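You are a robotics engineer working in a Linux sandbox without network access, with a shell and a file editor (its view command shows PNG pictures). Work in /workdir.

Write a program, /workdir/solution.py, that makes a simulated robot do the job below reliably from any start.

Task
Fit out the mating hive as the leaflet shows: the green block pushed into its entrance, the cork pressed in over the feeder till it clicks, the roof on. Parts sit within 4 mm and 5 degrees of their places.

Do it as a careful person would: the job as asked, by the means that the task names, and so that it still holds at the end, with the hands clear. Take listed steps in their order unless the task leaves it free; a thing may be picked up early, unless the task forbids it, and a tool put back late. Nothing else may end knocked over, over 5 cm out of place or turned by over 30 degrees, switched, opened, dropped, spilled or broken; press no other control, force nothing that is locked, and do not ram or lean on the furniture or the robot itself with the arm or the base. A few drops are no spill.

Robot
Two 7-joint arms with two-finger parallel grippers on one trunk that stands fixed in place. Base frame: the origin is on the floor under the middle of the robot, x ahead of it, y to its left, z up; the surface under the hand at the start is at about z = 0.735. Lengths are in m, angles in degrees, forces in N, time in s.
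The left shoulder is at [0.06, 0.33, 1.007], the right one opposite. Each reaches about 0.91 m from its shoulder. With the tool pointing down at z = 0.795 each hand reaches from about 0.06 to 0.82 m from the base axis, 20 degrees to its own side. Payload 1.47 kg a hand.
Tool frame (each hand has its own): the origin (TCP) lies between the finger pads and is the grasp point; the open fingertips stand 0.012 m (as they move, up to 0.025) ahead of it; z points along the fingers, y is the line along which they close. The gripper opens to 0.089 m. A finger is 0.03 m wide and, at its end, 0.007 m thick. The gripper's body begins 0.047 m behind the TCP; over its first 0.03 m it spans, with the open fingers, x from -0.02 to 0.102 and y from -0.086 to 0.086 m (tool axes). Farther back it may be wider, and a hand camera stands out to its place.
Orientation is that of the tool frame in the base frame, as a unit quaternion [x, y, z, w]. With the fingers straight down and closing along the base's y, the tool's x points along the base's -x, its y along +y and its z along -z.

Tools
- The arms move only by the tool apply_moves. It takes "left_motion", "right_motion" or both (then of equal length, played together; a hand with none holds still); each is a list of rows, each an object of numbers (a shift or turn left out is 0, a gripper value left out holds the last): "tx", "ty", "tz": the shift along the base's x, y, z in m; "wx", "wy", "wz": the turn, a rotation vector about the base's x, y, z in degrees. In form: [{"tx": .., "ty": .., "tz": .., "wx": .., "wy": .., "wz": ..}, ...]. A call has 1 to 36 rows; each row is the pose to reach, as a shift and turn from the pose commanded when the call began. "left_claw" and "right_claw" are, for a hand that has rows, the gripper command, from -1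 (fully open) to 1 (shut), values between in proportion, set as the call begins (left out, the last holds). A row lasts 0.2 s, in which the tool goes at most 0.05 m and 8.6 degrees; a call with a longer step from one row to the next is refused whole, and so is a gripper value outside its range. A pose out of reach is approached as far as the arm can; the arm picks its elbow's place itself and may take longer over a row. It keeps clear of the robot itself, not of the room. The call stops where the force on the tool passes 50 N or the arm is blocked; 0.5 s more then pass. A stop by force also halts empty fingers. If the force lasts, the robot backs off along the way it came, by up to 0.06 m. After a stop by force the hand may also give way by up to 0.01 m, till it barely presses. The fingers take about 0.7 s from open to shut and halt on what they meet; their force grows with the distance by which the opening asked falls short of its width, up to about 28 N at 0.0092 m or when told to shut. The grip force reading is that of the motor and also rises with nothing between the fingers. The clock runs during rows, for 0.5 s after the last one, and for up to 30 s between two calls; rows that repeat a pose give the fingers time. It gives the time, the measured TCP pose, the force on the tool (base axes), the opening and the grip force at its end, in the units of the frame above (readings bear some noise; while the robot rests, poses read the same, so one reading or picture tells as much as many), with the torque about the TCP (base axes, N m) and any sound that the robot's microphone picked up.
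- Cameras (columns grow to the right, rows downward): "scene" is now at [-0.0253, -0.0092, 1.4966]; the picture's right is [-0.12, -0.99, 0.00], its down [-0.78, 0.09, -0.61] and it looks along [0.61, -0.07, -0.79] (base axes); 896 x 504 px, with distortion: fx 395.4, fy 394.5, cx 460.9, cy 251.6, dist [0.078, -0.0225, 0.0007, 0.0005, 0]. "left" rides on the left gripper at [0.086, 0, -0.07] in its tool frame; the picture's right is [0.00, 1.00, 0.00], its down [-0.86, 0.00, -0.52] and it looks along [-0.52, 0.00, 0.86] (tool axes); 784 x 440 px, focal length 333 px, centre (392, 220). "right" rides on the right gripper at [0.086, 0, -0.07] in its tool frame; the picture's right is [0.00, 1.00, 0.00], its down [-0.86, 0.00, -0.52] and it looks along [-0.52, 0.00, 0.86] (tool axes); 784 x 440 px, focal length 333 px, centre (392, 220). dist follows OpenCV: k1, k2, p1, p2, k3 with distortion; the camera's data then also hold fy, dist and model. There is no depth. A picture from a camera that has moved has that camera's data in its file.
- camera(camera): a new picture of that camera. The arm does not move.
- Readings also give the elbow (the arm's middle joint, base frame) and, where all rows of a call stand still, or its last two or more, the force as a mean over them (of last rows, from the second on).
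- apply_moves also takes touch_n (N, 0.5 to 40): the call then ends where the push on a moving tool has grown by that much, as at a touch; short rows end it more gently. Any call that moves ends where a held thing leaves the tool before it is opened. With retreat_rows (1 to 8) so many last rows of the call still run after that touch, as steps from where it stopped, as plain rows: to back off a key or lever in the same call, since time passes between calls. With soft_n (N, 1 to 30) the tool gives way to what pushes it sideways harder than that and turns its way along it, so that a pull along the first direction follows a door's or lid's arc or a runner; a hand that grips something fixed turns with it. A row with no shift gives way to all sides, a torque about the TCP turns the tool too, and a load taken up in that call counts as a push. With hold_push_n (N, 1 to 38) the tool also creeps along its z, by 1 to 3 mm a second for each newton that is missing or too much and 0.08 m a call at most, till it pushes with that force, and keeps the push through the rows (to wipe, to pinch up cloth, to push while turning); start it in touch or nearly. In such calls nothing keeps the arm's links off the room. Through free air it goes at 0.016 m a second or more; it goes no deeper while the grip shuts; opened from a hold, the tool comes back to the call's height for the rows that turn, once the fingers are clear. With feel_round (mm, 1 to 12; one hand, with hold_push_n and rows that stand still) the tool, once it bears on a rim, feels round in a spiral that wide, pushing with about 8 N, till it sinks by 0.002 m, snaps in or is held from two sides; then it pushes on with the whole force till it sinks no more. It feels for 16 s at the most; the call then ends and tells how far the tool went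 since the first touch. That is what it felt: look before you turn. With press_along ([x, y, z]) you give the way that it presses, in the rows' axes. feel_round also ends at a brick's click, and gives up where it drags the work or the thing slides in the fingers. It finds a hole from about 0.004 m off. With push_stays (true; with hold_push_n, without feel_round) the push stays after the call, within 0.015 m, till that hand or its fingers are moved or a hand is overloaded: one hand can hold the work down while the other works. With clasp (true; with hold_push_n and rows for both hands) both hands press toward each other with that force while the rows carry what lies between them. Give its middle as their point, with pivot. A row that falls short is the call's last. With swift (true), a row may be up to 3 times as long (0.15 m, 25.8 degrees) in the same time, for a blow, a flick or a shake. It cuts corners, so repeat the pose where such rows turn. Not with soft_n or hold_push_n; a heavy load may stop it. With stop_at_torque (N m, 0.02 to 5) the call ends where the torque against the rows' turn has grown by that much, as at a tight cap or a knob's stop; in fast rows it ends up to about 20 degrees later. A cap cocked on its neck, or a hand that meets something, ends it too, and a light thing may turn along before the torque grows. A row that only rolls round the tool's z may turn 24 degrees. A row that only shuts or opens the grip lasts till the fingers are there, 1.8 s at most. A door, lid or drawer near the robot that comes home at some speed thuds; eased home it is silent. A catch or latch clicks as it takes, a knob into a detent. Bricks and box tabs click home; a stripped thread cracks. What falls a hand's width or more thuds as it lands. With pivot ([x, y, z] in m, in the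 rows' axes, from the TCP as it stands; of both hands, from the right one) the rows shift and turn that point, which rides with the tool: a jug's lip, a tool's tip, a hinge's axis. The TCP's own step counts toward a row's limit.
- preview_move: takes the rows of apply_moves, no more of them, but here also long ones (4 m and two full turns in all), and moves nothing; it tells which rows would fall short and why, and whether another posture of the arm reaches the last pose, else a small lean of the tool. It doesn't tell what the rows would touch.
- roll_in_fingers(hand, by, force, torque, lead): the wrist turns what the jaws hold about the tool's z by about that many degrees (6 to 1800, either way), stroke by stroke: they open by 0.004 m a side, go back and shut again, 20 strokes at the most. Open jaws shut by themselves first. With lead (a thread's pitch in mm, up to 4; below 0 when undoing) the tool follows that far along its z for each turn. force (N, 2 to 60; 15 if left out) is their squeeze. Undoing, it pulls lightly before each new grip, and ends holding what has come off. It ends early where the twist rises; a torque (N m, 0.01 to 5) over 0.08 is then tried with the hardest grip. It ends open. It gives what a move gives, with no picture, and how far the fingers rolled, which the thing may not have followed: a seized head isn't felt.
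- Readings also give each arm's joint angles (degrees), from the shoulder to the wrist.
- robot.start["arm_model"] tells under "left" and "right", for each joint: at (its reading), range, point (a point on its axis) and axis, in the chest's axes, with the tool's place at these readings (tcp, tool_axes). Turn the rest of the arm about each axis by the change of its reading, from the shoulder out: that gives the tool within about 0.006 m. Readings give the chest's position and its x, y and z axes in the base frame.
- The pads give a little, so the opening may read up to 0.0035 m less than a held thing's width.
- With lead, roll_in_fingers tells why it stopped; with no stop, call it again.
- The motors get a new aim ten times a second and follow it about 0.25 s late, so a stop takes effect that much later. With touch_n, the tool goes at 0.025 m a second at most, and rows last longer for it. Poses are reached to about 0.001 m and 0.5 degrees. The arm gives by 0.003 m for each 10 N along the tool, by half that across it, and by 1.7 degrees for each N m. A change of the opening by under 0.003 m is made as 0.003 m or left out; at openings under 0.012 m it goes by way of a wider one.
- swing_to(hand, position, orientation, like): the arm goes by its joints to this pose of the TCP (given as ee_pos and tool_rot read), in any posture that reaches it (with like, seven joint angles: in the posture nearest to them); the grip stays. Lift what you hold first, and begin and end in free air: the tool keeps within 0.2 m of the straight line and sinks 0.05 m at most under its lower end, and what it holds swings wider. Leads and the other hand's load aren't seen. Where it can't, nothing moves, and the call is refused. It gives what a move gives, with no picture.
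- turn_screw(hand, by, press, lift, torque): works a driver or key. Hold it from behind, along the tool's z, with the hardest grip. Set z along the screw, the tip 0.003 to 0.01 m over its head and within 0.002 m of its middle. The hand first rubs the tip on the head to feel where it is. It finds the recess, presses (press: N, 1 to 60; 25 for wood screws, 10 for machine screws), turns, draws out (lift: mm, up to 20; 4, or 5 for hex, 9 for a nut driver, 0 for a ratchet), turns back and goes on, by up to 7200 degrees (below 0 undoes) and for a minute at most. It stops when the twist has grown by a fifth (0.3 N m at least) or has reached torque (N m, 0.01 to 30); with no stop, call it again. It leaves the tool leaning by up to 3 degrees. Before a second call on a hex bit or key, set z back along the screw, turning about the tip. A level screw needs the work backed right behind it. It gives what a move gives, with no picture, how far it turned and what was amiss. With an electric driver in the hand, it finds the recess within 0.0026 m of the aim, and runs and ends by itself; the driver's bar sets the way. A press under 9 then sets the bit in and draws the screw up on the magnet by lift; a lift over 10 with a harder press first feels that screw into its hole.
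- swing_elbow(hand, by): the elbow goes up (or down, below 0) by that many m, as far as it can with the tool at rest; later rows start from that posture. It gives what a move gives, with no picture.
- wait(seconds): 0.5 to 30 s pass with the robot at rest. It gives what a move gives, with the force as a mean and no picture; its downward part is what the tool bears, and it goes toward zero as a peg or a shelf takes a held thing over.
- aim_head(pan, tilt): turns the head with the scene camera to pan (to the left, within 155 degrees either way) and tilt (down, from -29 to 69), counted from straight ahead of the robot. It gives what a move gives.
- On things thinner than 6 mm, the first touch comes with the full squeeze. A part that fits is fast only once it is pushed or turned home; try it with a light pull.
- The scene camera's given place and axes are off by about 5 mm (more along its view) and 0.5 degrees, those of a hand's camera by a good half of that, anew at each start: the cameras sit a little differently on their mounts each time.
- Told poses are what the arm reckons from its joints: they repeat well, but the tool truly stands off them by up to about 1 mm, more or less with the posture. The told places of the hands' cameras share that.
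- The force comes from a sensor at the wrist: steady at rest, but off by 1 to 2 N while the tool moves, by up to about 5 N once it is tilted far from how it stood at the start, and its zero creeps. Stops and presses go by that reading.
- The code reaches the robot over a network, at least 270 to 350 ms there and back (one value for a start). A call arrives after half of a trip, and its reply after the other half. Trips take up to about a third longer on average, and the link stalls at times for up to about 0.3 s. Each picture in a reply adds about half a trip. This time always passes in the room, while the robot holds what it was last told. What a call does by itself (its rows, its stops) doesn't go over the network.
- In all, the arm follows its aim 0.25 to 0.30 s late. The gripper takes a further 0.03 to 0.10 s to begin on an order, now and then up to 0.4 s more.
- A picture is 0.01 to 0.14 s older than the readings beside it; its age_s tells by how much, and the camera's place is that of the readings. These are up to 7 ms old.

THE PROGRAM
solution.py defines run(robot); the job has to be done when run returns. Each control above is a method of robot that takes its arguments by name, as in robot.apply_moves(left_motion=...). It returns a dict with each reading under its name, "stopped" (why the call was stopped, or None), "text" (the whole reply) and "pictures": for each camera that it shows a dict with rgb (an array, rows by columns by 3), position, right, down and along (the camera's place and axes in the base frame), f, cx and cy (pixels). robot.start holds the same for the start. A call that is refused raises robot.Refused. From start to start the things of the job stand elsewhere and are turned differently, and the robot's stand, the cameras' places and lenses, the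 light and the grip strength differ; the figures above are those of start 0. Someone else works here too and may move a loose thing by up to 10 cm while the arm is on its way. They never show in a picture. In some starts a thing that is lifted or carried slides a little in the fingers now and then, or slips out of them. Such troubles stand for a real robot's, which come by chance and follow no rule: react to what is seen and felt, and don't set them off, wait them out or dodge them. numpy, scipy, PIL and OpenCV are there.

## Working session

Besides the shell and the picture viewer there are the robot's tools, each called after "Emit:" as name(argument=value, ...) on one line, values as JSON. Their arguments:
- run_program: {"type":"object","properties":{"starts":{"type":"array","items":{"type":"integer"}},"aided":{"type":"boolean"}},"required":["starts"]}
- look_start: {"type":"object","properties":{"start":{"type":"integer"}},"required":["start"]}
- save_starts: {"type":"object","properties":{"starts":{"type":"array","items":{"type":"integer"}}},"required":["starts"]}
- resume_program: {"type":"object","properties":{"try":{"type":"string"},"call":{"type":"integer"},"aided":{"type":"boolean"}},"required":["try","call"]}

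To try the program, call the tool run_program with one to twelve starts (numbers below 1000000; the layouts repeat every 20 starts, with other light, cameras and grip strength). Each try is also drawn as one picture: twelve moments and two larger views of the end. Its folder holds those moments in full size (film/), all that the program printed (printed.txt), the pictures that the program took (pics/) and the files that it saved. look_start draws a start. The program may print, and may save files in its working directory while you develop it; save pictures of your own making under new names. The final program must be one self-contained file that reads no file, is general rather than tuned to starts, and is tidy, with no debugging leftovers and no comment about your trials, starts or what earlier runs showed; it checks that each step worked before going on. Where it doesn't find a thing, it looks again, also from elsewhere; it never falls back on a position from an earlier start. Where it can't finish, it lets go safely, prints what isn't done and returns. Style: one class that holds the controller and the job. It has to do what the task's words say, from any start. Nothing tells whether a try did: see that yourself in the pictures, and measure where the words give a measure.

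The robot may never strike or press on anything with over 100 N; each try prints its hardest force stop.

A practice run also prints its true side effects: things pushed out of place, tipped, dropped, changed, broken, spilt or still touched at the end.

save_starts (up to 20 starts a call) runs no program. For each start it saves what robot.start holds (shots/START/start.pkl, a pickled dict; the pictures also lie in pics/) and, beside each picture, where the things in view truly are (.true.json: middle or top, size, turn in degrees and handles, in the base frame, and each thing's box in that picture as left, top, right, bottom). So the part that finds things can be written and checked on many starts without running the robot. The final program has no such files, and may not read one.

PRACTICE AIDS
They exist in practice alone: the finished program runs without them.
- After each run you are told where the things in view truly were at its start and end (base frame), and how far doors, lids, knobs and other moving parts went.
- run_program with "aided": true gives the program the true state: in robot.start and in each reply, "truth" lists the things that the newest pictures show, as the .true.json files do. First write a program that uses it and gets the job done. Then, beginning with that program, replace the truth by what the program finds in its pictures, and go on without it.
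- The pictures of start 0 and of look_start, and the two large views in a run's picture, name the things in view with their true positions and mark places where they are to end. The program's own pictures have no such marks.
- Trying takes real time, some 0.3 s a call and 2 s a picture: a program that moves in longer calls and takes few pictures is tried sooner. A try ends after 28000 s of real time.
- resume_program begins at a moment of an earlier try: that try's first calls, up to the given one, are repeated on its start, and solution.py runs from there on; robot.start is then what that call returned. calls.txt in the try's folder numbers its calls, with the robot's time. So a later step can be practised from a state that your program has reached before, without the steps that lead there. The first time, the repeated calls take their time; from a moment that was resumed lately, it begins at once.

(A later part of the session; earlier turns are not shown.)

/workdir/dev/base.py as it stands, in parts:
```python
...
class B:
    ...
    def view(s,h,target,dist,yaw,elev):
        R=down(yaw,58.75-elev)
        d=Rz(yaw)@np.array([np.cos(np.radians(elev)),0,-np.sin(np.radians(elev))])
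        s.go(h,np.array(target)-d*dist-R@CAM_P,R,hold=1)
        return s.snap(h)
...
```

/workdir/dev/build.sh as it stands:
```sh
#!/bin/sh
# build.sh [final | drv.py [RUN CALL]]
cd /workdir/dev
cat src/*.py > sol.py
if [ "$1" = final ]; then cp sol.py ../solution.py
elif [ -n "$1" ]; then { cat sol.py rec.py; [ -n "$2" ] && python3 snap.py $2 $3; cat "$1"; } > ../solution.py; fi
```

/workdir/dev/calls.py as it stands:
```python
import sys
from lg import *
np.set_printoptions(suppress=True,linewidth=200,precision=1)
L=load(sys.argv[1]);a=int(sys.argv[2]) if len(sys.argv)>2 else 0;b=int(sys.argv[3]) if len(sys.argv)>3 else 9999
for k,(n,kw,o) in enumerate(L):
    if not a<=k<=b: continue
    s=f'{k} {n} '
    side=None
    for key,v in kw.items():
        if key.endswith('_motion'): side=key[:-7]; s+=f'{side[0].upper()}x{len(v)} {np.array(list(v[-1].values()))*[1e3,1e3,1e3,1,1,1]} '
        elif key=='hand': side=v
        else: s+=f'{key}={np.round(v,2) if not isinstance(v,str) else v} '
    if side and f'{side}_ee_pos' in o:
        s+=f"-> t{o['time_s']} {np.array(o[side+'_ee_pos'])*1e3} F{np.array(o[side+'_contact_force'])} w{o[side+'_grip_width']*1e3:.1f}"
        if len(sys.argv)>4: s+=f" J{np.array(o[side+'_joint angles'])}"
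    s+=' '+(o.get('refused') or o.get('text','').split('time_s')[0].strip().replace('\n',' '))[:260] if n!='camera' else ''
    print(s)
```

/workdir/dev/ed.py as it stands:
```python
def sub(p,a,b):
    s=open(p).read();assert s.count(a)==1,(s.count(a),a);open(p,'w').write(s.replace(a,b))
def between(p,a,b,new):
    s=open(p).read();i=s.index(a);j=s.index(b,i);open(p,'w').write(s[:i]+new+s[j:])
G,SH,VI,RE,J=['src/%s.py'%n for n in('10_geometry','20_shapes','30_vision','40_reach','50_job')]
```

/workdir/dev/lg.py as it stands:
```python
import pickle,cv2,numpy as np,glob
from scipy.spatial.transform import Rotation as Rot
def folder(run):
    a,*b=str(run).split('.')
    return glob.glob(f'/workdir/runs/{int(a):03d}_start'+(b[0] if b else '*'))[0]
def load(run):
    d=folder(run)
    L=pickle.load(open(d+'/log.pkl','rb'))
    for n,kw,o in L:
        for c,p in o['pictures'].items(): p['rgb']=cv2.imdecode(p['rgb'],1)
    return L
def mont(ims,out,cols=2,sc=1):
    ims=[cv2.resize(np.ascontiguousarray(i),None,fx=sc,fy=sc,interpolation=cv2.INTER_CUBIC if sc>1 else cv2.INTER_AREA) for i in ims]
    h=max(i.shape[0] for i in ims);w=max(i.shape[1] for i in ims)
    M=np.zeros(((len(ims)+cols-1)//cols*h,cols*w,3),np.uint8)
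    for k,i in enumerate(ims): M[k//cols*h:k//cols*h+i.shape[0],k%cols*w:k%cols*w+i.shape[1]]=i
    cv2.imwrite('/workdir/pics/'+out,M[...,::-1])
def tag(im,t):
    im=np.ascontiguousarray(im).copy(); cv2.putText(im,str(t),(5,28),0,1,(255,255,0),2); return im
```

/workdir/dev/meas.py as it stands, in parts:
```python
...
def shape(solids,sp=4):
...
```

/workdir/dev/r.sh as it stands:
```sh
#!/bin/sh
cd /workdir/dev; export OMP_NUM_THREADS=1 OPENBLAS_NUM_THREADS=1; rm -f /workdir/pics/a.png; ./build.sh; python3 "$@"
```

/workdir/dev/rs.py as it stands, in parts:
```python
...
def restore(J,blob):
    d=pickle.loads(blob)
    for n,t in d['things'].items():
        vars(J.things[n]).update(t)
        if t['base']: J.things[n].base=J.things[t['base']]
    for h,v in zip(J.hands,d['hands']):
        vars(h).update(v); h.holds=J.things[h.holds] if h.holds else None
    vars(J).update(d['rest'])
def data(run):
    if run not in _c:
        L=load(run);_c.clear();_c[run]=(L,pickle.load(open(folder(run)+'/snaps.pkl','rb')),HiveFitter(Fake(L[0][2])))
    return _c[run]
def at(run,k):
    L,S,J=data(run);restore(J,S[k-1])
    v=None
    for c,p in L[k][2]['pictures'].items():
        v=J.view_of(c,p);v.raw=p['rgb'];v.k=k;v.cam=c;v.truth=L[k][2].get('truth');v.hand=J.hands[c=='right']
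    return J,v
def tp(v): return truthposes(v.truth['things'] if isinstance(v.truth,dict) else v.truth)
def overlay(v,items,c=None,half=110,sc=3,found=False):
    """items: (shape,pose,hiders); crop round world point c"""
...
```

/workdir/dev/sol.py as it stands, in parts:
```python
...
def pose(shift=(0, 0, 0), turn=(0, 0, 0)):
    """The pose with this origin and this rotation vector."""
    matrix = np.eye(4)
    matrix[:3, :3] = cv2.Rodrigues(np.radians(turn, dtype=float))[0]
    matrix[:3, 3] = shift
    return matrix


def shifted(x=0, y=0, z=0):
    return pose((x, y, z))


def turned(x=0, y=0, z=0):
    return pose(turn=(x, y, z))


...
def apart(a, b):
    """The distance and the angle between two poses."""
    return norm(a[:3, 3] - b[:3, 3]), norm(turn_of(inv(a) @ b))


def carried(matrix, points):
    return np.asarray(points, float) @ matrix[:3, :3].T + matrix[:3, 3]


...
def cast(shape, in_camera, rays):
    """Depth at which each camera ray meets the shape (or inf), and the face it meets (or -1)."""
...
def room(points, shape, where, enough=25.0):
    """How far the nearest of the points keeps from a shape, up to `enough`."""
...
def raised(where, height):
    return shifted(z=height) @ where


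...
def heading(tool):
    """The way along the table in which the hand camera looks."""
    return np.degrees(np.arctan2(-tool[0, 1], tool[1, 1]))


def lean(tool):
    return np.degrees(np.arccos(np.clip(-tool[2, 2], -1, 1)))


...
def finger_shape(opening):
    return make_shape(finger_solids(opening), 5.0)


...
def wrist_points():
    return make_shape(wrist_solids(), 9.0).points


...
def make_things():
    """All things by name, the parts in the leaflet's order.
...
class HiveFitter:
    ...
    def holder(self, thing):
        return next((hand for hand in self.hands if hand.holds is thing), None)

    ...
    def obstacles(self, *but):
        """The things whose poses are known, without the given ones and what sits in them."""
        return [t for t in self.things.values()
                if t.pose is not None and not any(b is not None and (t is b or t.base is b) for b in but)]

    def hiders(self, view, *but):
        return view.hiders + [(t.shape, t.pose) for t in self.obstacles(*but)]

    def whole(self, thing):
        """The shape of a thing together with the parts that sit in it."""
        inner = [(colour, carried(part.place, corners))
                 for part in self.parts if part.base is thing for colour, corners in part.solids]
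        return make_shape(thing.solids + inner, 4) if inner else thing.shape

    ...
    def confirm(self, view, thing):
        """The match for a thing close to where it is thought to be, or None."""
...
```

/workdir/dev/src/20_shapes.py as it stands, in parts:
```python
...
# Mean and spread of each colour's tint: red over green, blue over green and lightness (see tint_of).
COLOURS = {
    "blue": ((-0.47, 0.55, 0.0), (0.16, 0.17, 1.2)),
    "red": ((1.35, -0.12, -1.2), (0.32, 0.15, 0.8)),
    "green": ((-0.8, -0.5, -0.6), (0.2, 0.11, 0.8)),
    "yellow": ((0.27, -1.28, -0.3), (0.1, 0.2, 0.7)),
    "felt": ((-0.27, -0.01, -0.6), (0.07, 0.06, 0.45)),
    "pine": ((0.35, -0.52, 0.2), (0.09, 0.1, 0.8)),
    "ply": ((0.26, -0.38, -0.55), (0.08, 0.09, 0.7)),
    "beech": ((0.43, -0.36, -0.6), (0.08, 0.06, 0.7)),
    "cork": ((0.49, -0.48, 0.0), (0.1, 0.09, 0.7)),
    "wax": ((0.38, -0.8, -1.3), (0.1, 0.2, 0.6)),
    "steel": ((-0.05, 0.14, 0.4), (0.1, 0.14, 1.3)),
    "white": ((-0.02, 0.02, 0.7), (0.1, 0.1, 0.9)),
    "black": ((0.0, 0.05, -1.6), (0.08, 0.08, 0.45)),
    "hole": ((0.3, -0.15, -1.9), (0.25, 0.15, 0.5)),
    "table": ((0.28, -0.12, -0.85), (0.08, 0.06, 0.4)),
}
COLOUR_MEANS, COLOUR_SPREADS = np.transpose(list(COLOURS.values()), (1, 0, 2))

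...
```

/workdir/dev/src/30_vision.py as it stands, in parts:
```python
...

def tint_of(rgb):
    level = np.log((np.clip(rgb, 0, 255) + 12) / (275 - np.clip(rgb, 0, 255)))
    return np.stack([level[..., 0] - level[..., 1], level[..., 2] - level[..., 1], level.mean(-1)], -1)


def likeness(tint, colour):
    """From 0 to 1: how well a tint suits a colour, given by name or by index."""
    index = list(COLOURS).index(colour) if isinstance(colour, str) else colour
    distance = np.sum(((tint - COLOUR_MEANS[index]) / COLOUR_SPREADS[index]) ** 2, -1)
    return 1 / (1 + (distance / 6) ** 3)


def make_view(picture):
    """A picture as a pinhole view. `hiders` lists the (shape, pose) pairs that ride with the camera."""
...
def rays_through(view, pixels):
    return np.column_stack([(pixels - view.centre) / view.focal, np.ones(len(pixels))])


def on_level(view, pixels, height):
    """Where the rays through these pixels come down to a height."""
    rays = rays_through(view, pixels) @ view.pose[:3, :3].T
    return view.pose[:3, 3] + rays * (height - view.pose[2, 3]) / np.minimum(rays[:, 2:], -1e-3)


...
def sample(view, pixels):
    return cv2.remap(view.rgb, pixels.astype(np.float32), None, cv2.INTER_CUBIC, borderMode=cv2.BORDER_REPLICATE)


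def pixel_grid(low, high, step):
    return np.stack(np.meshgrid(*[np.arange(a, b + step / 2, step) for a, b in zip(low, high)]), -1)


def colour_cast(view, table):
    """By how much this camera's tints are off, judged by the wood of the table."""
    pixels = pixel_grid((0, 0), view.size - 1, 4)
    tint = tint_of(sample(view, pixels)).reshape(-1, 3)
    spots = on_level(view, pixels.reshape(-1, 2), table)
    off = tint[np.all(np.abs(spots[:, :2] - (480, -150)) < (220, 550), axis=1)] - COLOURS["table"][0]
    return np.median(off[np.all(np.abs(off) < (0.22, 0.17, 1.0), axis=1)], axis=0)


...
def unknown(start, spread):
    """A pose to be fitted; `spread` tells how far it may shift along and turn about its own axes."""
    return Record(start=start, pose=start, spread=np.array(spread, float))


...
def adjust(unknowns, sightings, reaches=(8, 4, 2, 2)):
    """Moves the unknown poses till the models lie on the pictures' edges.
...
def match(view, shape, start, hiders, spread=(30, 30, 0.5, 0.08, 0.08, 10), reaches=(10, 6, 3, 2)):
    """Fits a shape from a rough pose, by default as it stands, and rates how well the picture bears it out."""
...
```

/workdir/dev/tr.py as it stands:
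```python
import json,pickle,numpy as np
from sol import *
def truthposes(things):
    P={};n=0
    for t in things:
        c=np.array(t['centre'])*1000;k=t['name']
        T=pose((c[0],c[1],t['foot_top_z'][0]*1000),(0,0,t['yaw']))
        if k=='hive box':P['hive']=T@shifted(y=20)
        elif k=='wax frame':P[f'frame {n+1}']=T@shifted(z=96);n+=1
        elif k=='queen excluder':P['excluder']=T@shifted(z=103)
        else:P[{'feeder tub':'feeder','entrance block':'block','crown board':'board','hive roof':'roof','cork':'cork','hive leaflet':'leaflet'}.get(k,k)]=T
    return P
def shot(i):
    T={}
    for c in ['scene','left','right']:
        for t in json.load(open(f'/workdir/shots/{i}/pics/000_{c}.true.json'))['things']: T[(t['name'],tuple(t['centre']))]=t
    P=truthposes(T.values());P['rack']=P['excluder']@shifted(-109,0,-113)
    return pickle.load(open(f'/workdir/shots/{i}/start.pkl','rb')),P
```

```bash
cd /workdir/dev; cat > x.py <<'E'
from rs import *
ims=[]
for run,k,n in (('14.2',305,'hive'),('14.0',172,'rack')):
    J,v=at(run,k);t=J.things[n];sh=J.whole(t);H=J.hiders(v,t)
    r=match(v,sh,t.pose,H,reaches=(6,3,2,2));print(r.share,r.count,r.expected,r.colour,r.shown,apart(r.pose,t.pose))
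    ims.append(overlay(v,[(sh,t.pose,H)],None,(392,220),1))
mont(ims,'a.png',2)
E
./r.sh x.py | head -8; sed -n '1,/PLAN feeder/p' ../runs/014_start16/dev.txt | cut -c1-170; python3 calls.py 14.16 28 30
```

```text
0.5054945054945055 138 273 0.4014750034221492 0.38323353293413176 (np.float64(2.665445777747689), np.float64(0.011928348086879783))
0.4368932038834951 135 309 0.2551176374936246 0.8352201257861636 (np.float64(0.38503474154894435), np.float64(0.2965746253995645))
14 t28 survey cpu 27 hive err -1.0 -0.1 0.3 yaw 0.5 tilt 0; rack no truth; leaflet err 1.0 -2.4 -0.4 yaw -0.1 tilt 0; block err -1.7 -0.4 -0.0 yaw -0.5 tilt 0; feeder err
14 t28 PLAN block : hive right lean 0 cost 0.2 to [576.1 -185.2 735.3 | 0.1 0.1 152.5] cpu 15
   16 t61 obs hive moved 1.3 0.1 sh 0.80 col 0.90 n 529 err 0.1 0.4 -0.2 yaw 0.3 tilt 0
   19 t68 took w16.0 [-0.1 -0.1  0.8]
   20 t71 let go at [0.0 0.0 0.0 | 0.0 0.0 -0.0] [-0.4 -0.3  0. ]
   25 t79 obs hive moved 0.4 0.1 sh 0.84 col 0.85 n 604 err 0.3 -0.5 -0.6 yaw -0.3 tilt 0
25 t79 PLAN block : block left lean 0 cost 7.2 to [423.0 -1.3 735.0 | -0.0 -0.0 -135.0] cpu 1
   28 t87 obs block moved 1.4 0.5 sh 0.80 col 0.92 n 107 err -0.3 -0.3 0.0 yaw 0.1 tilt 0
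!! SETBACK 30 the fingers met something on their way to the block
42 t116 survey cpu 2 hive err -1.3 -1.1 0.2 yaw -0.3 tilt 0; rack no truth; leaflet err 1.0 -2.4 -0.4 yaw -0.1 tilt 0; block err -2.1 -0.9 -0.0 yaw -0.2 tilt 0; feeder er
42 t116 PLAN block : block left lean 0 cost 7.2 to [423.0 -26.3 735.0 | 0.0 0.0 180.0] cpu 1
   45 t127 obs block moved 1.3 0.4 sh 0.86 col 0.93 n 131 err -0.9 -0.3 -0.2 yaw 0.2 tilt 0
!! SETBACK 47 the fingers met something on their way to the block
59 t156 survey cpu 3 hive err -1.3 -0.8 0.5 yaw -0.3 tilt 0; rack no truth; leaflet err 1.0 -2.4 -0.4 yaw -0.1 tilt 0; block err -1.9 -0.4 -0.2 yaw -0.1 tilt 0; feeder er
59 t156 PLAN block : block left lean 0 cost 8.8 to [423.0 -26.3 735.0 | 0.0 0.0 180.0] cpu 1
   62 t167 obs block moved 1.2 0.0 sh 0.82 col 0.94 n 125 err -0.7 -0.4 -0.4 yaw -0.0 tilt 0
   65 t179 took w57.9 [-0.6  0.2  2.5]
   69 t189 held [0.9 0.5 -0.9 | -0.1 0.3 0.1] 0.70/71 0.69/70 w57.9 err -1.1 -0.1 0.1 yaw 0.3 tilt 0
   71 t197 let go at [206.5 -71.9 -0.2 | -0.0 0.2 27.1] [-0.2 -0.2  0.2]
74 t202 PLAN block : block right lean 12 cost 4.4  cpu 1
   77 t213 obs block moved 2.1 0.1 sh 0.96 col 0.95 n 140 err 0.6 0.4 -0.4 yaw -0.1 tilt 0
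   80 t224 took w57.9 [0.1 0.1 0.2]
   83 t230 held [-0.0 0.4 0.3 | -0.1 0.0 0.0] 0.69/61 0.76/68 w57.9 err 0.8 0.3 -1.2 yaw 0.4 tilt 0
   83 t230 obs hive moved 55.0 0.4 SEARCHED err 0.8 0.4 -0.3 yaw 0.0 tilt 0
!! SETBACK 83 the block can't be lined up
89 t242 survey cpu 1 hive err -1.4 -0.7 0.4 yaw 0.1 tilt 0; rack no truth; leaflet err 1.0 -2.4 -0.4 yaw -0.1 tilt 0; block err 0.4 -0.5 -0.4 yaw -0.1 tilt 12; feeder err
89 t242 PLAN block : block right lean 12 cost 0.8 to [448.0 -26.3 735.0 | 0.0 0.0 180.0] cpu 0
   92 t251 held [-0.1 -0.0 0.1 | -0.0 0.0 0.0] 0.65/57 0.79/70 w57.9 err 1.5 -0.4 -0.1 yaw -0.1 tilt 0
   94 t259 let go at [166.7 -35.4 -0.6 | -0.1 -0.2 26.7] [0.2 0.  0.8]
97 t265 PLAN block : hive right lean 0 cost 0.2 to [580.4 -182.6 735.5 | 0.1 0.1 153.1] cpu 10
   99 t280 obs hive moved 1.7 0.0 sh 0.86 col 0.89 n 565 err 0.0 -0.0 -0.4 yaw 0.1 tilt 0
   102 t287 took w16.0 [0.8 1.4 0.1]
   103 t289 let go at [0.0 0.0 0.0 | 0.0 -0.0 -0.0] [0.1 1.5 0.2]
   108 t296 obs hive moved 0.5 0.1 sh 0.84 col 0.84 n 599 err 0.5 -0.4 -0.6 yaw -0.0 tilt 0
108 t296 PLAN block : block right lean 12 cost 5.5  cpu 1
   110 t302 obs block moved 0.7 0.2 sh 0.78 col 0.91 n 114 err 0.5 0.0 -0.2 yaw -0.2 tilt 0
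   113 t312 took w57.9 [ 0.3 -0.2  0.4]
   116 t317 held [-0.3 0.3 0.7 | -0.0 0.3 -0.1] 0.66/58 0.81/72 w57.9 err 0.4 -0.1 -1.1 yaw -0.1 tilt 0
   116 t317 obs hive moved 0.8 0.1 sh 0.92 col 0.95 n 608 err 1.1 -0.2 -0.2 yaw -0.0 tilt 0
   119 t325 held [0.0 0.1 -0.0 | -0.0 0.0 -0.0] 0.58/51 0.49/43 w57.9 err 0.4 -0.1 -0.8 yaw -0.1 tilt 0
   122 t332 let go at [-34.0 -70.2 12.0 | -0.4 -0.3 -0.1] [0.7 0.4 0. ]
   127 t338 inspect [-34.0 -70.8 12.0 | -0.4 -0.3 -0.4] err -0.2 0.3 -0.1 yaw -0.4 tilt 0 | hive err 0.5 -0.3 0.0 yaw 0.0 tilt 0
127 t338 PLAN excluder : excluder right lean 0 cost 0.5  cpu 0
   129 t342 obs excluder moved 1.9 0.1 sh 0.91 col 0.91 n 134 err 0.1 0.2 0.0 yaw 0.1 tilt 0
   132 t349 took w4.0 [0.6 0.3 0.1]
   135 t354 held [0.2 0.1 0.3 | 0.1 -0.1 -0.2] 0.83/5 0.83/5 w4.0 err 0.6 -0.1 -0.9 yaw -0.1 tilt 0
   135 t354 obs hive moved 0.5 0.1 sh 0.87 col 0.85 n 913 err 0.4 0.0 -0.4 yaw 0.1 tilt 0
   139 t367 let go at [44.7 -0.2 114.8 | -0.3 0.2 179.8] [0.3 0.3 0.7]
   144 t373 inspect [45.1 4.2 114.3 | 0.5 0.5 179.8] err -1.5 -2.9 -0.3 yaw -0.1 tilt 0 | hive err 0.3 0.1 -0.2 yaw 0.1 tilt 0
!! SETBACK 144 the excluder doesn't sit right
155 t391 survey cpu 3 hive err -1.4 -1.0 0.6 yaw 0.0 tilt 0; rack no truth; leaflet err 1.0 -2.4 -0.4 yaw -0.1 tilt 0; excluder err -1.3 -3.0 -0.3 yaw -0.3 tilt 0; feeder
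155 t391 PLAN excluder : excluder right lean 0 cost 0.4  cpu 0
   157 t397 obs excluder moved 0.9 0.1 sh 0.72 col 0.99 n 62 err -1.0 -2.1 -0.3 yaw -0.3 tilt 0
   160 t404 took w4.0 [0.5 0.4 0.2]
   163 t408 held [3.8 0.1 3.5 | 0.0 -0.6 -0.2] 0.17/1 1.00/6 w4.0 err 0.4 -0.1 -0.1 yaw 0.2 tilt 1
   163 t408 obs hive moved 2.2 0.1 sh 0.84 col 0.84 n 885 err 0.5 -0.2 -0.2 yaw 0.1 tilt 0
   168 t421 let go at [45.1 0.7 114.5 | -0.4 0.3 179.7] [0.3 0.2 0. ]
   173 t427 inspect [45.5 0.7 114.4 | -0.3 0.3 179.8] err 0.5 0.2 -0.2 yaw 0.9 tilt 0 | hive err 0.6 -0.2 -0.2 yaw 0.1 tilt 0
173 t427 PLAN feeder : feeder left lean 8 cost 1.4  cpu 0
28 camera camera=left 
29 apply_moves left_claw=-0.13 Lx4 [ 0.7  0.5 -0.2  0.  -0.   0.5] -> t89.5 [498.4 283.  903.9] F[-0.2 -0.1 -0.2] w49.9 
30 apply_moves touch_n=4.0 Lx29 [   0.     0.  -142.4   -0.    -0.     0. ] -> t95.2 [499.1 282.8 797.2] F[-0.8  0.7  0.4] w49.9 
```

View /workdir/pics/a.png

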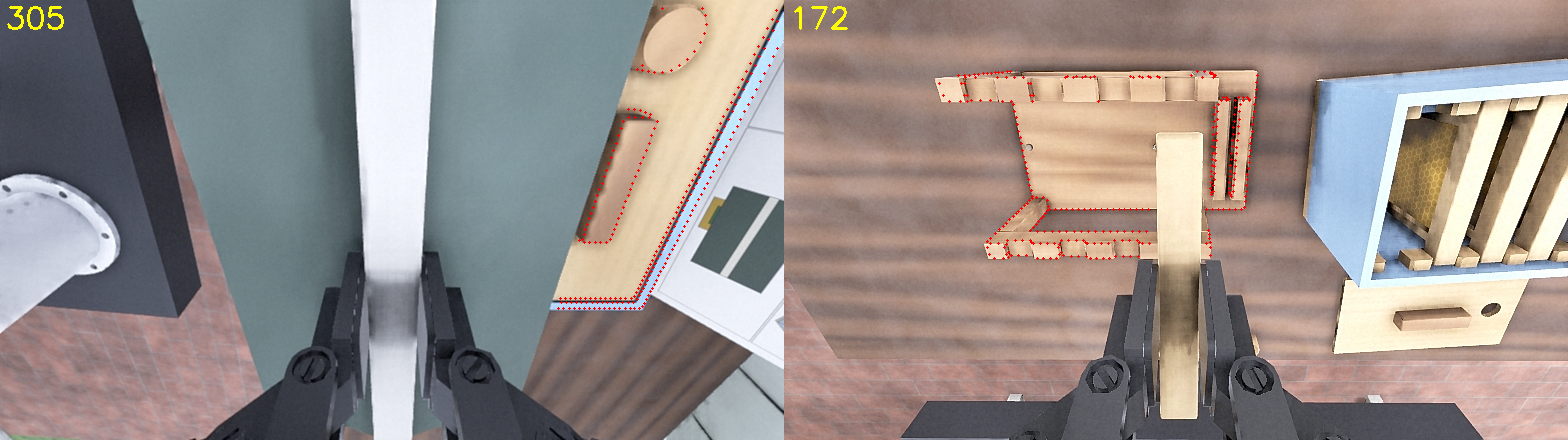

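```bash
cd /workdir/dev; cat > col.py <<'E'
from rs import *
import glob
out=[]
for run in ['14.%d'%i for i in (0,1,2,3,4,6,8,14,15,16)]+['12.11','12.12']:
  try: L,S,J=data(run)
  except Exception as e: print(run,e);continue
  for k in range(15,len(L)):
    if L[k][0]!='camera' or 'scene' in L[k][2]['pictures']: continue
    J,v=at(run,k)
    if v.pose[2,3]>1200 and k>120: continue
    px=pixel_grid((4,4),v.size-5,7).reshape(-1,2)
    items=[(t.shape,t.pose) for t in J.obstacles()]+v.hiders
    def col(px):
        rays=rays_through(v,px);D=np.full(len(px),np.inf);C=np.full(len(px),-1)
        for sh,T in items:
            d,f=cast(sh,inv(v.pose)@T,rays);m=d<D;D[m]=d[m];C[m]=sh.colours[f[m]]
        sp=on_level(v,px,735)
        C[(C<0)&J.on_ground_each(sp)]=14
        return C
    J.on_ground_each=lambda p:(p[:,:2]@J.ground.equations[:,:2].T+J.ground.equations[:,2]).max(1)<0
    C=col(px);ok=(C>=0)&(col(px+4)==C)&(col(px-4)==C)
    t=tint_of(sample(v,px[None,ok]))[0]-v.cast
    out.append((run,k,v.pose[2,3],v.cast,C[ok],t.astype(np.float32)))
pickle.dump(out,open('col.pkl','wb'));print(len(out))
E
./r.sh col.py; cat > x.py <<'E'
from rs import *
out=pickle.load(open('col.pkl','rb'))
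C=np.concatenate([o[4] for o in out]);T=np.vstack([o[5] for o in out])
W,H=400,260
ims=[]
for c,n in enumerate(COLOURS):
    t=T[C==c];im=np.zeros((H,W,3),np.uint8)
    for ch,colr in ((0,0),(1,2)):
        h=np.histogram2d(-t[:,ch],t[:,2],bins=(H,W),range=((-2,2),(-3.2,3.2)))[0]
        im[...,colr]=np.clip(255*(h/np.percentile(h[h>0],99))**.5,0,255)
        y=int((2-COLOUR_MEANS[c,ch])/4*H);x=int((COLOUR_MEANS[c,2]+3.2)/6.4*W)
        cv2.ellipse(im,(x,y),(int(2.45*COLOUR_SPREADS[c,2]/6.4*W),int(2.45*COLOUR_SPREADS[c,ch]/4*H)),0,0,360,(0,200,0))
    im[H//2]=90;im[:,W//2]=90
    ims.append(tag(im,'%s %.2f'%(n,likeness(t,c).mean())))
mont(ims,'a.png',4)
E
./r.sh x.py
```

```text
Traceback (most recent call last):
  File "/workdir/dev/col.py", line 21, in <module>
    C=col(px);ok=(C>=0)&(col(px+4)==C)&(col(px-4)==C)
  File "/workdir/dev/col.py", line 18, in col
    C[(C<0)&J.on_ground_each(sp)]=14
            ~~~~~~~~~~~~~~~~^^^^
  File "/workdir/dev/col.py", line 20, in <lambda>
    J.on_ground_each=lambda p:(p[:,:2]@J.ground.equations[:,:2].T+J.ground.equations[:,2]).max(1)<0
                                       ^^^^^^^^^^^^^^^^^^
AttributeError: 'NoneType' object has no attribute 'equations'
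Traceback (most recent call last):
  File "/workdir/dev/x.py", line 2, in <module>
    out=pickle.load(open('col.pkl','rb'))
                    ~~~~^^^^^^^^^^^^^^^^
FileNotFoundError: [Errno 2] No such file or directory: 'col.pkl'
```

View /workdir/pics/a.png

```text
The path /workdir/pics/a.png does not exist. Please provide a valid path.
```

```bash
cd /workdir/dev; sed -i 's/    if v.pose\[2,3\]>1200 and k>120: continue/    if J.ground is None or (v.pose[2,3]>1200 and k>120): continue/' col.py; ./r.sh col.py; ./r.sh x.py
```

```text
477
```

View /workdir/pics/a.png

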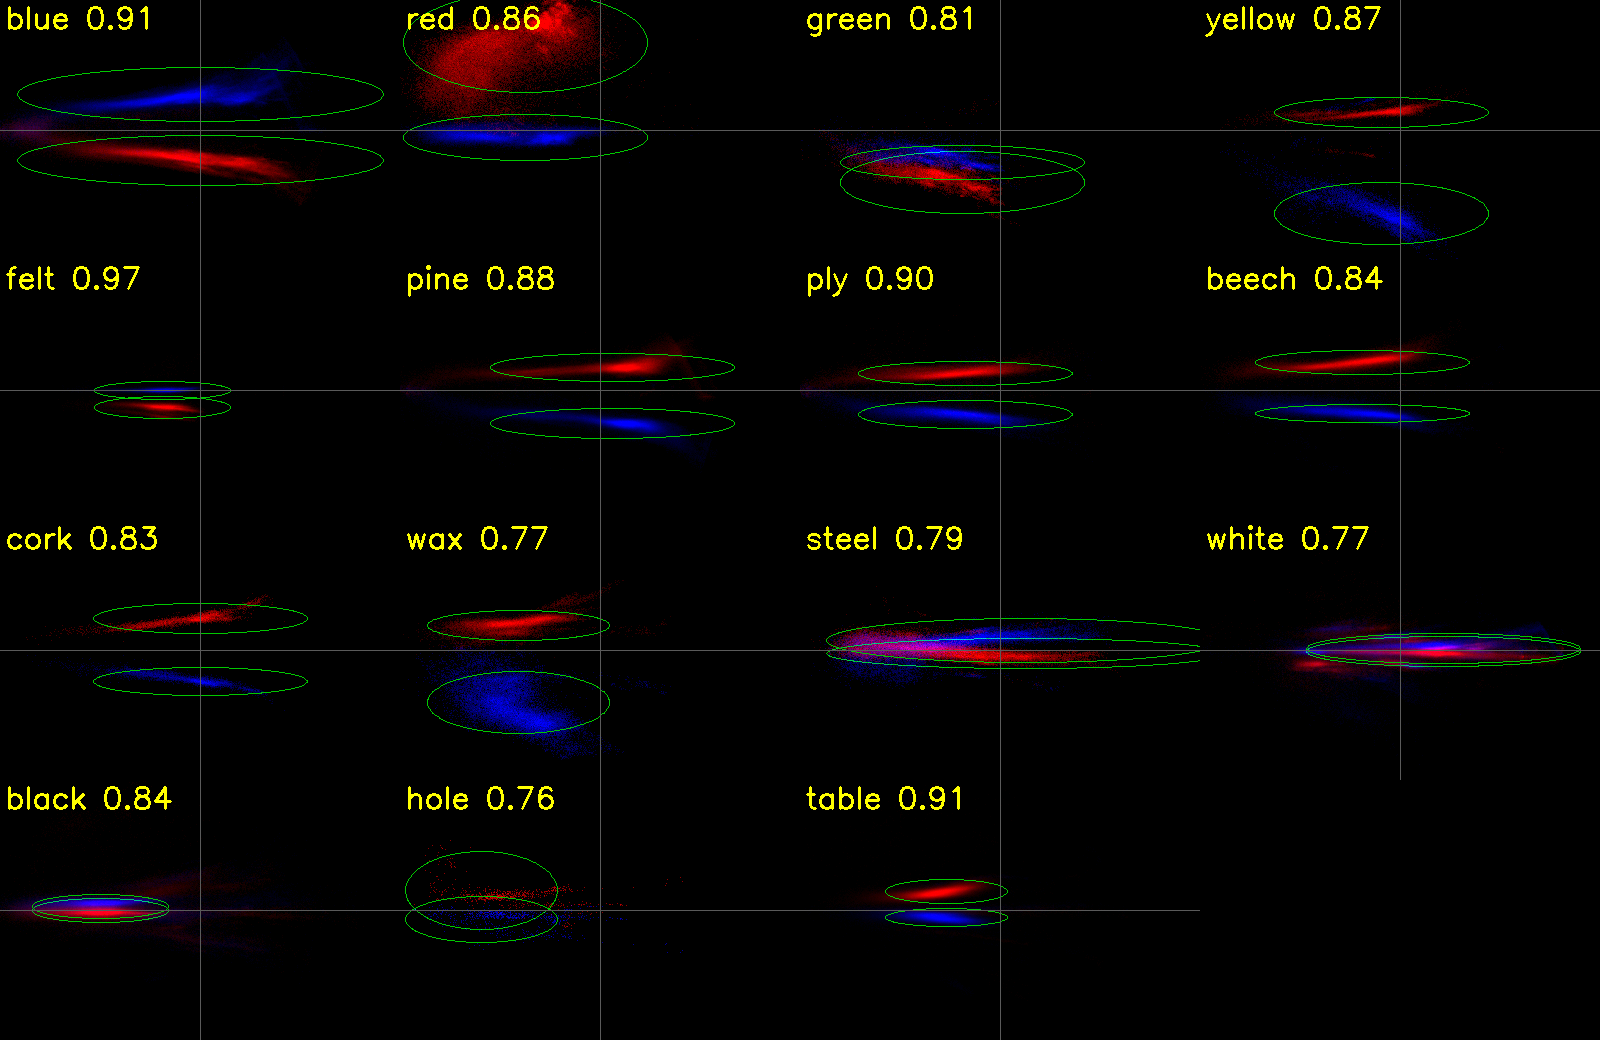

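```bash
cd /workdir/dev; cat > x.py <<'E'
from rs import *
out=pickle.load(open('col.pkl','rb'))
rows=[];CC=[];TT=[]
casts={}
for run,k,z,cast_,C,t in out:
    raw=t+cast_;n=raw.copy();n[:,:2]*=np.exp(-raw[:,2:]/4)
    if z>1200 and (C==14).sum()>100: casts.setdefault((run,tuple(cast_)),[]).append(np.median(n[C==14],0))
base=np.median([np.median(v,0) for v in casts.values()],0);print('table',base)
print(np.array([np.median(v,0)-base for v in casts.values()]).std(0))
ex=[]
for run,k,z,cast_,C,t in out:
    if (run,tuple(cast_)) not in casts: continue
    raw=t+cast_;n=raw.copy();n[:,:2]*=np.exp(-raw[:,2:]/4)
    n-=np.median(casts[(run,tuple(cast_))],0)-base
    CC.append(C);TT.append(n)
    ex.append([np.median(n[C==c,2]) if (C==c).sum()>60 else np.nan for c in (12,14,0,5,7)])
ex=np.array(ex);print(np.nanpercentile(ex,[1,5,50,95,99],axis=0))
for j in range(1,5):
    m=np.isfinite(ex[:,[0,j]]).all(1);print(j,np.corrcoef(ex[m,0],ex[m,j])[0,1])
C=np.concatenate(CC);T=np.vstack(TT)
for c,n in enumerate(COLOURS):
    t=T[C==c];t=t[t[:,2]>-2.6];q=np.percentile(t,[5,16,50,84,95],axis=0)
    print(n,q[2],(q[3]-q[1])/2,(q[4]-q[0])/3.3,q[[0,4],2])
E
./r.sh x.py
```

```text
table [ 0.34 -0.15 -0.8 ]
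[0.07 0.04 0.26]
[[-2.2  -1.14 -0.79 -0.32 -1.33]
 [-1.93 -1.02 -0.62  0.04 -1.13]
 [-1.4  -0.8  -0.13  0.65 -0.76]
 [-1.13 -0.58  0.89  1.17 -0.17]
 [-1.03 -0.48  1.04  1.33  0.02]]
1 0.06591292343066171
2 0.2673205525634308
3 0.5670600282692696
4 0.31761177026497356
blue [-0.47  0.54 -0.08] [0.04 0.07 0.85] [0.05 0.07 0.81] [-1.5   1.18]
red [ 1.92 -0.14 -1.03] [0.34 0.09 0.74] [0.35 0.09 0.62] [-2.3  -0.27]
green [-0.93 -0.54 -0.86] [0.1  0.11 0.54] [0.11 0.1  0.5 ] [-1.81 -0.15]
yellow [ 0.28 -1.39 -0.16] [0.04 0.11 0.44] [0.05 0.17 0.53] [-1.32  0.41]
felt [-0.33 -0.01 -0.45] [0.03 0.02 0.22] [0.03 0.02 0.22] [-0.93 -0.19]
pine [ 0.32 -0.48  0.65] [0.05 0.05 0.61] [0.06 0.05 0.74] [-1.11  1.33]
ply [ 0.29 -0.44 -0.52] [0.04 0.05 0.51] [0.05 0.05 0.54] [-1.5   0.29]
beech [ 0.5  -0.43 -0.58] [0.05 0.05 0.65] [0.05 0.06 0.63] [-1.8   0.27]
cork [ 0.49 -0.48  0.09] [0.03 0.03 0.45] [0.04 0.04 0.53] [-0.93  0.82]
wax [ 0.58 -1.35 -1.11] [0.06 0.25 0.46] [0.1  0.29 0.48] [-1.92 -0.35]
steel [-0.07  0.18 -0.58] [0.13 0.13 0.99] [0.14 0.19 0.96] [-2.17  1.  ]
white [-0.05  0.05  0.64] [0.1  0.06 0.9 ] [0.14 0.14 0.87] [-1.2   1.67]
black [-0.07  0.15 -1.4 ] [0.06 0.05 0.45] [0.09 0.09 0.5 ] [-2.22 -0.55]
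hole [ 0.29 -0.11 -1.58] [0.05 0.13 0.39] [0.29 0.14 0.51] [-2.25 -0.58]
table [ 0.34 -0.15 -0.8 ] [0.06 0.06 0.3 ] [0.06 0.05 0.31] [-1.35 -0.32]
```

```bash
cd /workdir/dev; cat > reg.py <<'E'
# regression of confirm() on logged close views, and of the first survey
from rs import *
import sys
def err(t,T,P):
    c=carried(T,t.shape.middle);names=[n for n in P if n[:5]==t.name[:5]]
    if not names: return np.nan
    return min(norm(carried(P[n],t.shape.middle)-c) for n in names)
R={}
for run in sys.argv[1:]:
  L,S,J=data(run)
  for k in range(15,len(L)):
    if L[k][0]!='camera' or 'scene' in L[k][2]['pictures']: continue
    J,v=at(run,k)
    if J.ground is None or v.pose[2,3]>1200 or k%2: continue
    for c in J.casts: pass
    k0=next(i for i in range(len(L)) if v.cam in L[i][2]['pictures']);v.cast=colour_cast(make_view(L[k0][2]['pictures'][v.cam]),735)
    P=tp(v)
    for t in J.obstacles(J.leaflet):
        if t.fitted or J.holder(t) or norm(t.pose[:2,3]-v.hand.pose[:2,3])>150: continue
        sh=J.whole(t);H=J.hiders(v,t)
        r=match(v,sh,t.pose,H,reaches=(6,3,2,2))
        if r.shown>.3 and r.expected>40: R.setdefault(t.name[:5],[]).append((r.share,r.colour,err(t,r.pose,P)))
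for n,a in R.items():
    a=np.array(a);print(n,len(a),'share',np.percentile(a[:,0],[1,10,50]),'col',np.percentile(a[:,1],[1,10,50]),'err',np.nanpercentile(a[:,2],[50,90,99]))
E
RUNS="14.0 14.1 14.2 14.3 14.4 14.16 12.11"; ./r.sh reg.py $RUNS 2>&1 | grep -v -i warn
python3 - <<'E'
from ed import *
between(SH,'COLOURS = {','COLOUR_MEANS','''COLOURS = {
    "blue": ((-0.47, 0.54, 0.0), (0.11, 0.13, 1.3)),
    "red": ((1.9, -0.14, -1.0), (0.42, 0.14, 0.9)),
    "green": ((-0.93, -0.54, -0.7), (0.17, 0.14, 0.9)),
    "yellow": ((0.28, -1.39, -0.1), (0.09, 0.2, 0.9)),
    "felt": ((-0.33, -0.01, -0.5), (0.07, 0.06, 0.45)),
    "pine": ((0.32, -0.48, 0.4), (0.08, 0.08, 1.1)),
    "ply": ((0.29, -0.44, -0.4), (0.07, 0.08, 1.0)),
    "beech": ((0.5, -0.43, -0.3), (0.07, 0.08, 1.0)),
    "cork": ((0.49, -0.48, 0.1), (0.07, 0.07, 0.8)),
    "wax": ((0.58, -1.3, -1.0), (0.12, 0.3, 0.8)),
    "steel": ((-0.06, 0.15, 0.2), (0.11, 0.14, 1.4)),
    "white": ((-0.04, 0.04, 0.7), (0.1, 0.1, 0.9)),
    "black": ((-0.05, 0.12, -1.5), (0.1, 0.1, 0.5)),
    "hole": ((0.3, -0.15, -1.7), (0.3, 0.18, 0.55)),
    "table": ((0.34, -0.15, -0.8), (0.08, 0.06, 0.45)),
}
''')
between(VI,'def tint_of','def likeness','''def tint_of(rgb):
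    """Red over green and blue over green, both made independent of the exposure, and the lightness."""
    level = np.log((np.clip(rgb, 0, 255) + 12) / (275 - np.clip(rgb, 0, 255)))
    light = level.mean(-1, keepdims=True)
    return np.concatenate([(level[..., ::2] - level[..., 1:2]) * np.exp(-light / 4), light], -1)


''')
sub(VI,"(0.22, 0.17, 1.0)","(0.27, 0.21, 1.0)")
E
echo; ./r.sh reg.py $RUNS 2>&1 | grep -v -i warn
```

```text
  return _nanquantile_unchecked(
hive 102 share [0.49 0.62 0.74] col [0.48 0.71 0.77] err [1.12 2.95 3.23]
exclu 14 share [0.35 0.51 0.92] col [0.39 0.46 0.86] err [2.12 4.69 6.43]
feede 16 share [0.77 0.85 0.89] col [0.69 0.77 0.85] err [0.91 1.91 2.55]
rack 18 share [0.46 0.6  0.71] col [0.28 0.5  0.85] err [nan nan nan]
frame 79 share [0.37 0.55 0.71] col [0.61 0.67 0.82] err [1.16 2.94 9.43]
board 13 share [0.6  0.71 0.91] col [0.85 0.94 0.98] err [1.07 2.31 2.71]
cork 19 share [0.33 0.45 0.75] col [0.75 0.82 0.9 ] err [1.07 2.29 2.91]
block 13 share [0.55 0.57 0.8 ] col [0.38 0.74 0.85] err [0.93 1.99 2.22]
roof 4 share [0.96 0.97 0.98] col [0.97 0.97 0.98] err [1.67 3.46 3.58]

  return _nanquantile_unchecked(
hive 102 share [0.52 0.57 0.7 ] col [0.7  0.72 0.81] err [1.14 2.96 3.25]
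exclu 14 share [0.35 0.58 0.94] col [0.36 0.45 0.9 ] err [1.94 3.4  6.15]
feede 16 share [0.73 0.84 0.89] col [0.68 0.77 0.87] err [0.91 1.91 2.54]
rack 18 share [0.6  0.62 0.71] col [0.87 0.88 0.91] err [nan nan nan]
frame 80 share [0.36 0.56 0.69] col [0.7  0.75 0.87] err [ 1.2   2.44 10.41]
board 13 share [0.68 0.73 0.91] col [0.98 0.98 0.99] err [1.09 2.28 2.72]
cork 19 share [0.43 0.55 0.74] col [0.85 0.89 0.94] err [0.66 2.25 2.9 ]
block 13 share [0.54 0.55 0.85] col [0.67 0.8  0.92] err [0.93 1.98 2.2 ]
roof 4 share [0.97 0.97 0.98] col [0.96 0.96 0.97] err [1.67 3.44 3.55]
```

```bash
cd /workdir/dev; cat > heldset.py <<'E'
from rs import *
import sys,copy
out=[]
for run in ['14.%d'%i for i in (0,1,2,3,4,6,8,15,16)]+['12.11','12.12']:
  L,S,J=data(run);last=None
  for k in range(15,len(L)-1):
    if L[k][0]!='camera' or 'scene' in L[k][2]['pictures']: continue
    J,v=at(run,k);h=v.hand
    if not h.holds or J.ground is None: last=None;continue
    if last==h.holds.name: continue
    last=h.holds.name
    k0=next(i for i in range(len(L)) if v.cam in L[i][2]['pictures']);v.cast=colour_cast(make_view(L[k0][2]['pictures'][v.cam]),735)
    P=tp(v);t=h.holds;names=[n for n in P if n[:5]==t.name[:5]]
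    c=carried(t.pose,t.shape.middle);e=min((c-carried(P[n],t.shape.middle) for n in names),key=norm) if names else np.full(3,np.nan)
    out.append(dict(run=run,k=k,name=t.name,view=Record(**{a:b for a,b in vars(v).items() if a not in('hand','raw','truth','rgb','hiders')}),rgb=np.clip(v.raw,0,255),tool=h.pose,grasp=h.grasp,opening=h.opening,err=e))
pickle.dump(out,open('held.pkl','wb'));print(len(out))
E
./r.sh heldset.py; cat > x.py <<'E'
from rs import *
D=pickle.load(open('held.pkl','rb'));TH=make_things()
def new(view,tool,grasp,shape,wz):
    hiders=view.hiders
    crossing=np.abs(shape.tangents@grasp[:3,1])>0.7
    ends=Record(**{**vars(shape),"points":shape.points[crossing],"tangents":shape.tangents[crossing]})
    plumb=turned(y=np.degrees(np.arctan2(-tool[2,0],-tool[2,2])))
    def fitted(edges,grasp,spread,reaches):
        slide=unknown(plumb,np.maximum(spread,0.01))
        r=adjust([slide],[(view,edges,[inv(view.pose)@tool,slide,inv(grasp@plumb)],hiders)],reaches)[0]
        r.grasp=grasp@plumb@inv(slide.pose);return r
    if wz<0:
        plumb=np.eye(4)
        little=fitted(ends,grasp,(1,0,1,0,.5,0),(6,3,2));much=fitted(ends,grasp,(8,0,8,0,8,0),(30,16,8,4,2))
        ch=much if much.share>little.share+.25 else little
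        return fitted(shape,ch.grasp,(0,.5,0,.3,0,.3),(4,2)).grasp
    c=[]
    for dz in (0,5,10,-5):
        g=grasp@plumb@shifted(z=-dz)@inv(plumb)
        g=fitted(ends,g,(1,0,2.5,0,1.5,0),(10,5,2)).grasp
        g=fitted(shape,g,(wz/3,.5,wz,.3,wz/3,.3),(4,2)).grasp
        a,b=(fitted(e,g,(0,)*6,(2,)) for e in (ends,shape))
        c.append((a.share+b.share-abs(dz)/100,g))
    return max(c,key=lambda x:x[0])[1]
rng=np.random.default_rng(0)
for wz in (-1,0,2):
  R={}
  for d in D:
    if not norm(d['err'])<2.2: continue
    v=d['view'];v.rgb=cv2.GaussianBlur(d['rgb'].astype(np.float32),(0,0),.6);v.hiders=[(finger_shape(round(d['opening'])),d['tool'])]
    t=TH[d['name']];T0=d['tool']@inv(d['grasp']);rng=np.random.default_rng(d['k'])
    for n in range(3):
        s=[0,4,8][n];G=d['tool']@pose((rng.normal()*.7*(n>0),0,0),(0,rng.normal()*1.5*(n>0),0))
        T=raised(G@inv(d['grasp']),s);g=new(v,d['tool'],inv(T)@d['tool'],t.shape,wz)
        E=d['tool']@inv(g);e=carried(E,t.shape.corners)-carried(T0,t.shape.corners)
        R.setdefault(d['name'][:5],[]).append((n,norm(e[:,:2],axis=1).max(),e[:,2].mean()))
  print('wz',wz)
  for n,a in R.items():
    a=np.array(a);z=a[:,0]==0;print('  ',n,len(a),'still: side',np.percentile(a[z,1],[50,100]),'z',np.percentile(a[z,2],[0,50,100]),'| slid: side',np.percentile(a[~z,1],[50,90,100]),'z',np.percentile(abs(a[~z,2]),[50,90,100]))
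E
./r.sh x.py
```

```text
112
wz -1
   block 66 still: side [0.59 3.08] z [-2.75 -0.07  0.98] | slid: side [ 2.19  4.15 28.33] z [ 1.77  8.82 13.84]
   exclu 18 still: side [0.36 1.2 ] z [-0.67 -0.16  0.1 ] | slid: side [1.21 2.35 3.28] z [5.42 7.91 8.03]
   feede 33 still: side [0.67 1.13] z [-0.41  0.24  1.05] | slid: side [0.76 1.15 2.41] z [0.47 1.32 3.93]
   frame 81 still: side [0.26 1.49] z [-0.95  0.04  0.73] | slid: side [1.28 3.56 5.86] z [3.91 7.99 8.42]
   board 15 still: side [0.75 1.25] z [-4.61  0.11  0.38] | slid: side [2.69 3.82 3.85] z [1.9  4.6  4.65]
   cork 24 still: side [0.36 0.69] z [-0.27 -0.02  0.6 ] | slid: side [1.59 2.88 3.62] z [1.26 3.39 4.11]
   roof 12 still: side [0.47 0.59] z [-0.    0.13  0.22] | slid: side [2.97 4.61 5.71] z [6.09 8.02 8.02]
wz 0
   block 66 still: side [1.19 2.59] z [-2.24  0.51  1.56] | slid: side [1.24 2.79 3.42] z [0.91 1.58 2.15]
   exclu 18 still: side [0.49 1.24] z [-0.77 -0.15  4.06] | slid: side [0.89 1.27 2.86] z [1.01 6.31 6.73]
   feede 33 still: side [0.67 1.14] z [-0.42  0.28  1.27] | slid: side [0.72 1.02 1.15] z [0.43 1.23 1.34]
   frame 81 still: side [0.26 2.29] z [-1.09  0.06  0.76] | slid: side [1.1  3.08 5.66] z [0.87 2.44 3.82]
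   board 15 still: side [1.05 1.77] z [-3.8   0.21  0.27] | slid: side [0.97 1.79 2.14] z [0.65 1.38 4.46]
   cork 24 still: side [0.35 1.32] z [-0.57  0.02  2.4 ] | slid: side [0.38 0.89 3.14] z [0.29 1.05 4.01]
   roof 12 still: side [0.47 0.57] z [-0.    0.12  0.2 ] | slid: side [2.19 4.67 5.75] z [1.49 4.26 5.26]
wz 2
   block 66 still: side [1.22 2.97] z [-3.27  0.49  1.73] | slid: side [1.21 3.09 3.44] z [0.85 2.09 2.8 ]
   exclu 18 still: side [1.47 2.34] z [-0.46  0.66  5.57] | slid: side [1.59 2.88 3.19] z [ 1.11  6.95 13.31]
   feede 33 still: side [0.82 1.32] z [-0.48  0.25  0.97] | slid: side [0.81 1.28 1.32] z [0.32 0.78 0.98]
   frame 81 still: side [0.46 2.63] z [-4.03  0.35  1.12] | slid: side [0.58 2.64 3.57] z [0.71 2.24 4.07]
   board 15 still: side [0.67 1.15] z [-0.81 -0.12  0.4 ] | slid: side [0.81 1.14 1.25] z [0.28 0.76 0.83]
   cork 24 still: side [0.44 1.33] z [-0.77  0.04  1.85] | slid: side [0.53 1.   3.1 ] z [0.31 1.   3.97]
   roof 12 still: side [0.37 1.15] z [-0.41 -0.07  0.59] | slid: side [0.83 1.29 1.38] z [0.14 0.6  0.62]
```

```bash
cd /workdir/dev; cat > near.py <<'E'
from rs import *
import sys
run=sys.argv[1];L,S,J=data(run)
for k in map(int,sys.argv[2:]):
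  restore(J,S[k]);h=J.hands['right_motion' in L[k][1]]
  print(k,h.pose[:3,3],'lean %.0f head %.0f'%(lean(h.pose),heading(h.pose)),h.force,L[k][2][h.side+'_wrist_torque'],L[k][2][h.side+'_joint angles'])
  for nm,pts in(('fingers',finger_shape(round(h.opening)).points),('wrist',wrist_points())):
    for t in J.obstacles():
      p=carried(h.pose,pts);r=room(p,t.shape,t.pose,25)
      if r<25:
        j=np.argmin([room(q[None],t.shape,t.pose,25) for q in p]);print('  ',nm,t.name,round(r,1),pts[j],carried(inv(t.pose),p[j]))
E
./r.sh near.py 14.16 30 47 64; python3 calls.py 14.2 269 273 j
```

```text
30 [498.99 282.94 797.58] lean 0 head -169 [-0.8  0.7  0.4] [-0.06, -0.08, -0.04] [0.5, 11.3, 5.5, 134.7, -1.6, 33.9, 18.1]
   fingers rack 5.8 [  9.    65.33 -46.24] [-91.31 -59.18 109.84]
   fingers block 19.1 [-12.67  25.4   21.59] [-12.35 -25.27  41.11]
   fingers frame 4 15.7 [ -6.75  67.   -47.91] [-23.71 -74.34  -2.51]
   wrist rack 16.7 [ -5.  50. -47.] [-103.73  -75.83  110.49]
47 [501.88 263.08 781.89] lean 0 head -79 [-0.3 -0.2 -0.4] [0.03, -0.04, -0.01] [-14.0, 15.7, 22.1, 133.2, -10.9, 32.7, 117.5]
   fingers block 7.2 [15.2  35.2  17.94] [35.18 -4.92 29.18]
   fingers feeder 2.2 [  9.   -76.   -54.56] [-25.17  26.69 101.41]
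   wrist feeder 20.9 [ 23.12 -51.25 -70.75] [-43.87   5.21 117.62]
   wrist frame 4 15.5 [-54.    -4.75 -82.  ] [-16.71 -71.71  15.48]
64 [501.95 263.02 764.24] lean 0 head -79 [-0.2 -0.1 -0.2] [0.0, -0.04, 0.0] [-19.2, 19.2, 26.7, 133.2, -16.7, 30.6, 121.7]
   fingers block 5.3 [15.2  34.4  15.59] [34.27 -4.71 13.98]
   fingers feeder 3.9 [  9.   -76.   -60.56] [-26.88  26.15  89.77]
   wrist rack 8.0 [-49.75  19.   -82.  ] [-88.6  -49.15 111.98]
   wrist feeder 21.3 [ 24.38 -51.75 -80.25] [-44.29   3.3  109.44]
   wrist frame 4 10.7 [-54.     4.75 -82.  ] [-18.71 -62.33  -2.01]
269 apply_moves left_claw=1.0 Lx1 [ 0.  0.  0. -0. -0.  0.] -> t606.3 [623.8  32.5 767.8] F[-0.4 -0.2  0.7] w29.6 J[ 171.7  -62.3 -125.2   80.   -52.7   65.    27.6] 
270 apply_moves Lx8 [  0.    0.  157.2  -0.   -0.    0. ] -> t608.7 [623.7  33.1 924. ] F[-0.4  0.1 -0.2] w29.6 J[ 171.5  -51.5 -118.2   71.9  -44.1   80.9   23. ] 
271 apply_moves Lx13 [ -85.  -115.3    0.    -0.2   -0.   -85.9] -> t611.8 [555.3 -59.6 924.3] F[-0.4 -0.1 -0.4] w29.6 J[175.4 -70.1 -89.4  72.2 -70.8  96.5 -26.9] 
272 apply_moves Lx2 [ 0.  0. 60.  0. -0. -0.] -> t612.8 [556.6 -58.9 931.4] F[-0.2  0.   0.2] w29.6 J[175.6 -69.5 -89.3  71.4 -70.4  97.  -27.3] 
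273 swing_to position=[ 0.5 -0.1  1. ] orientation=[-0.6  0.8 -0.  -0. ] like=[ 40.6   0.    0.  110.    0.   70.  -72.1]  it found no way there; nothing moved
```

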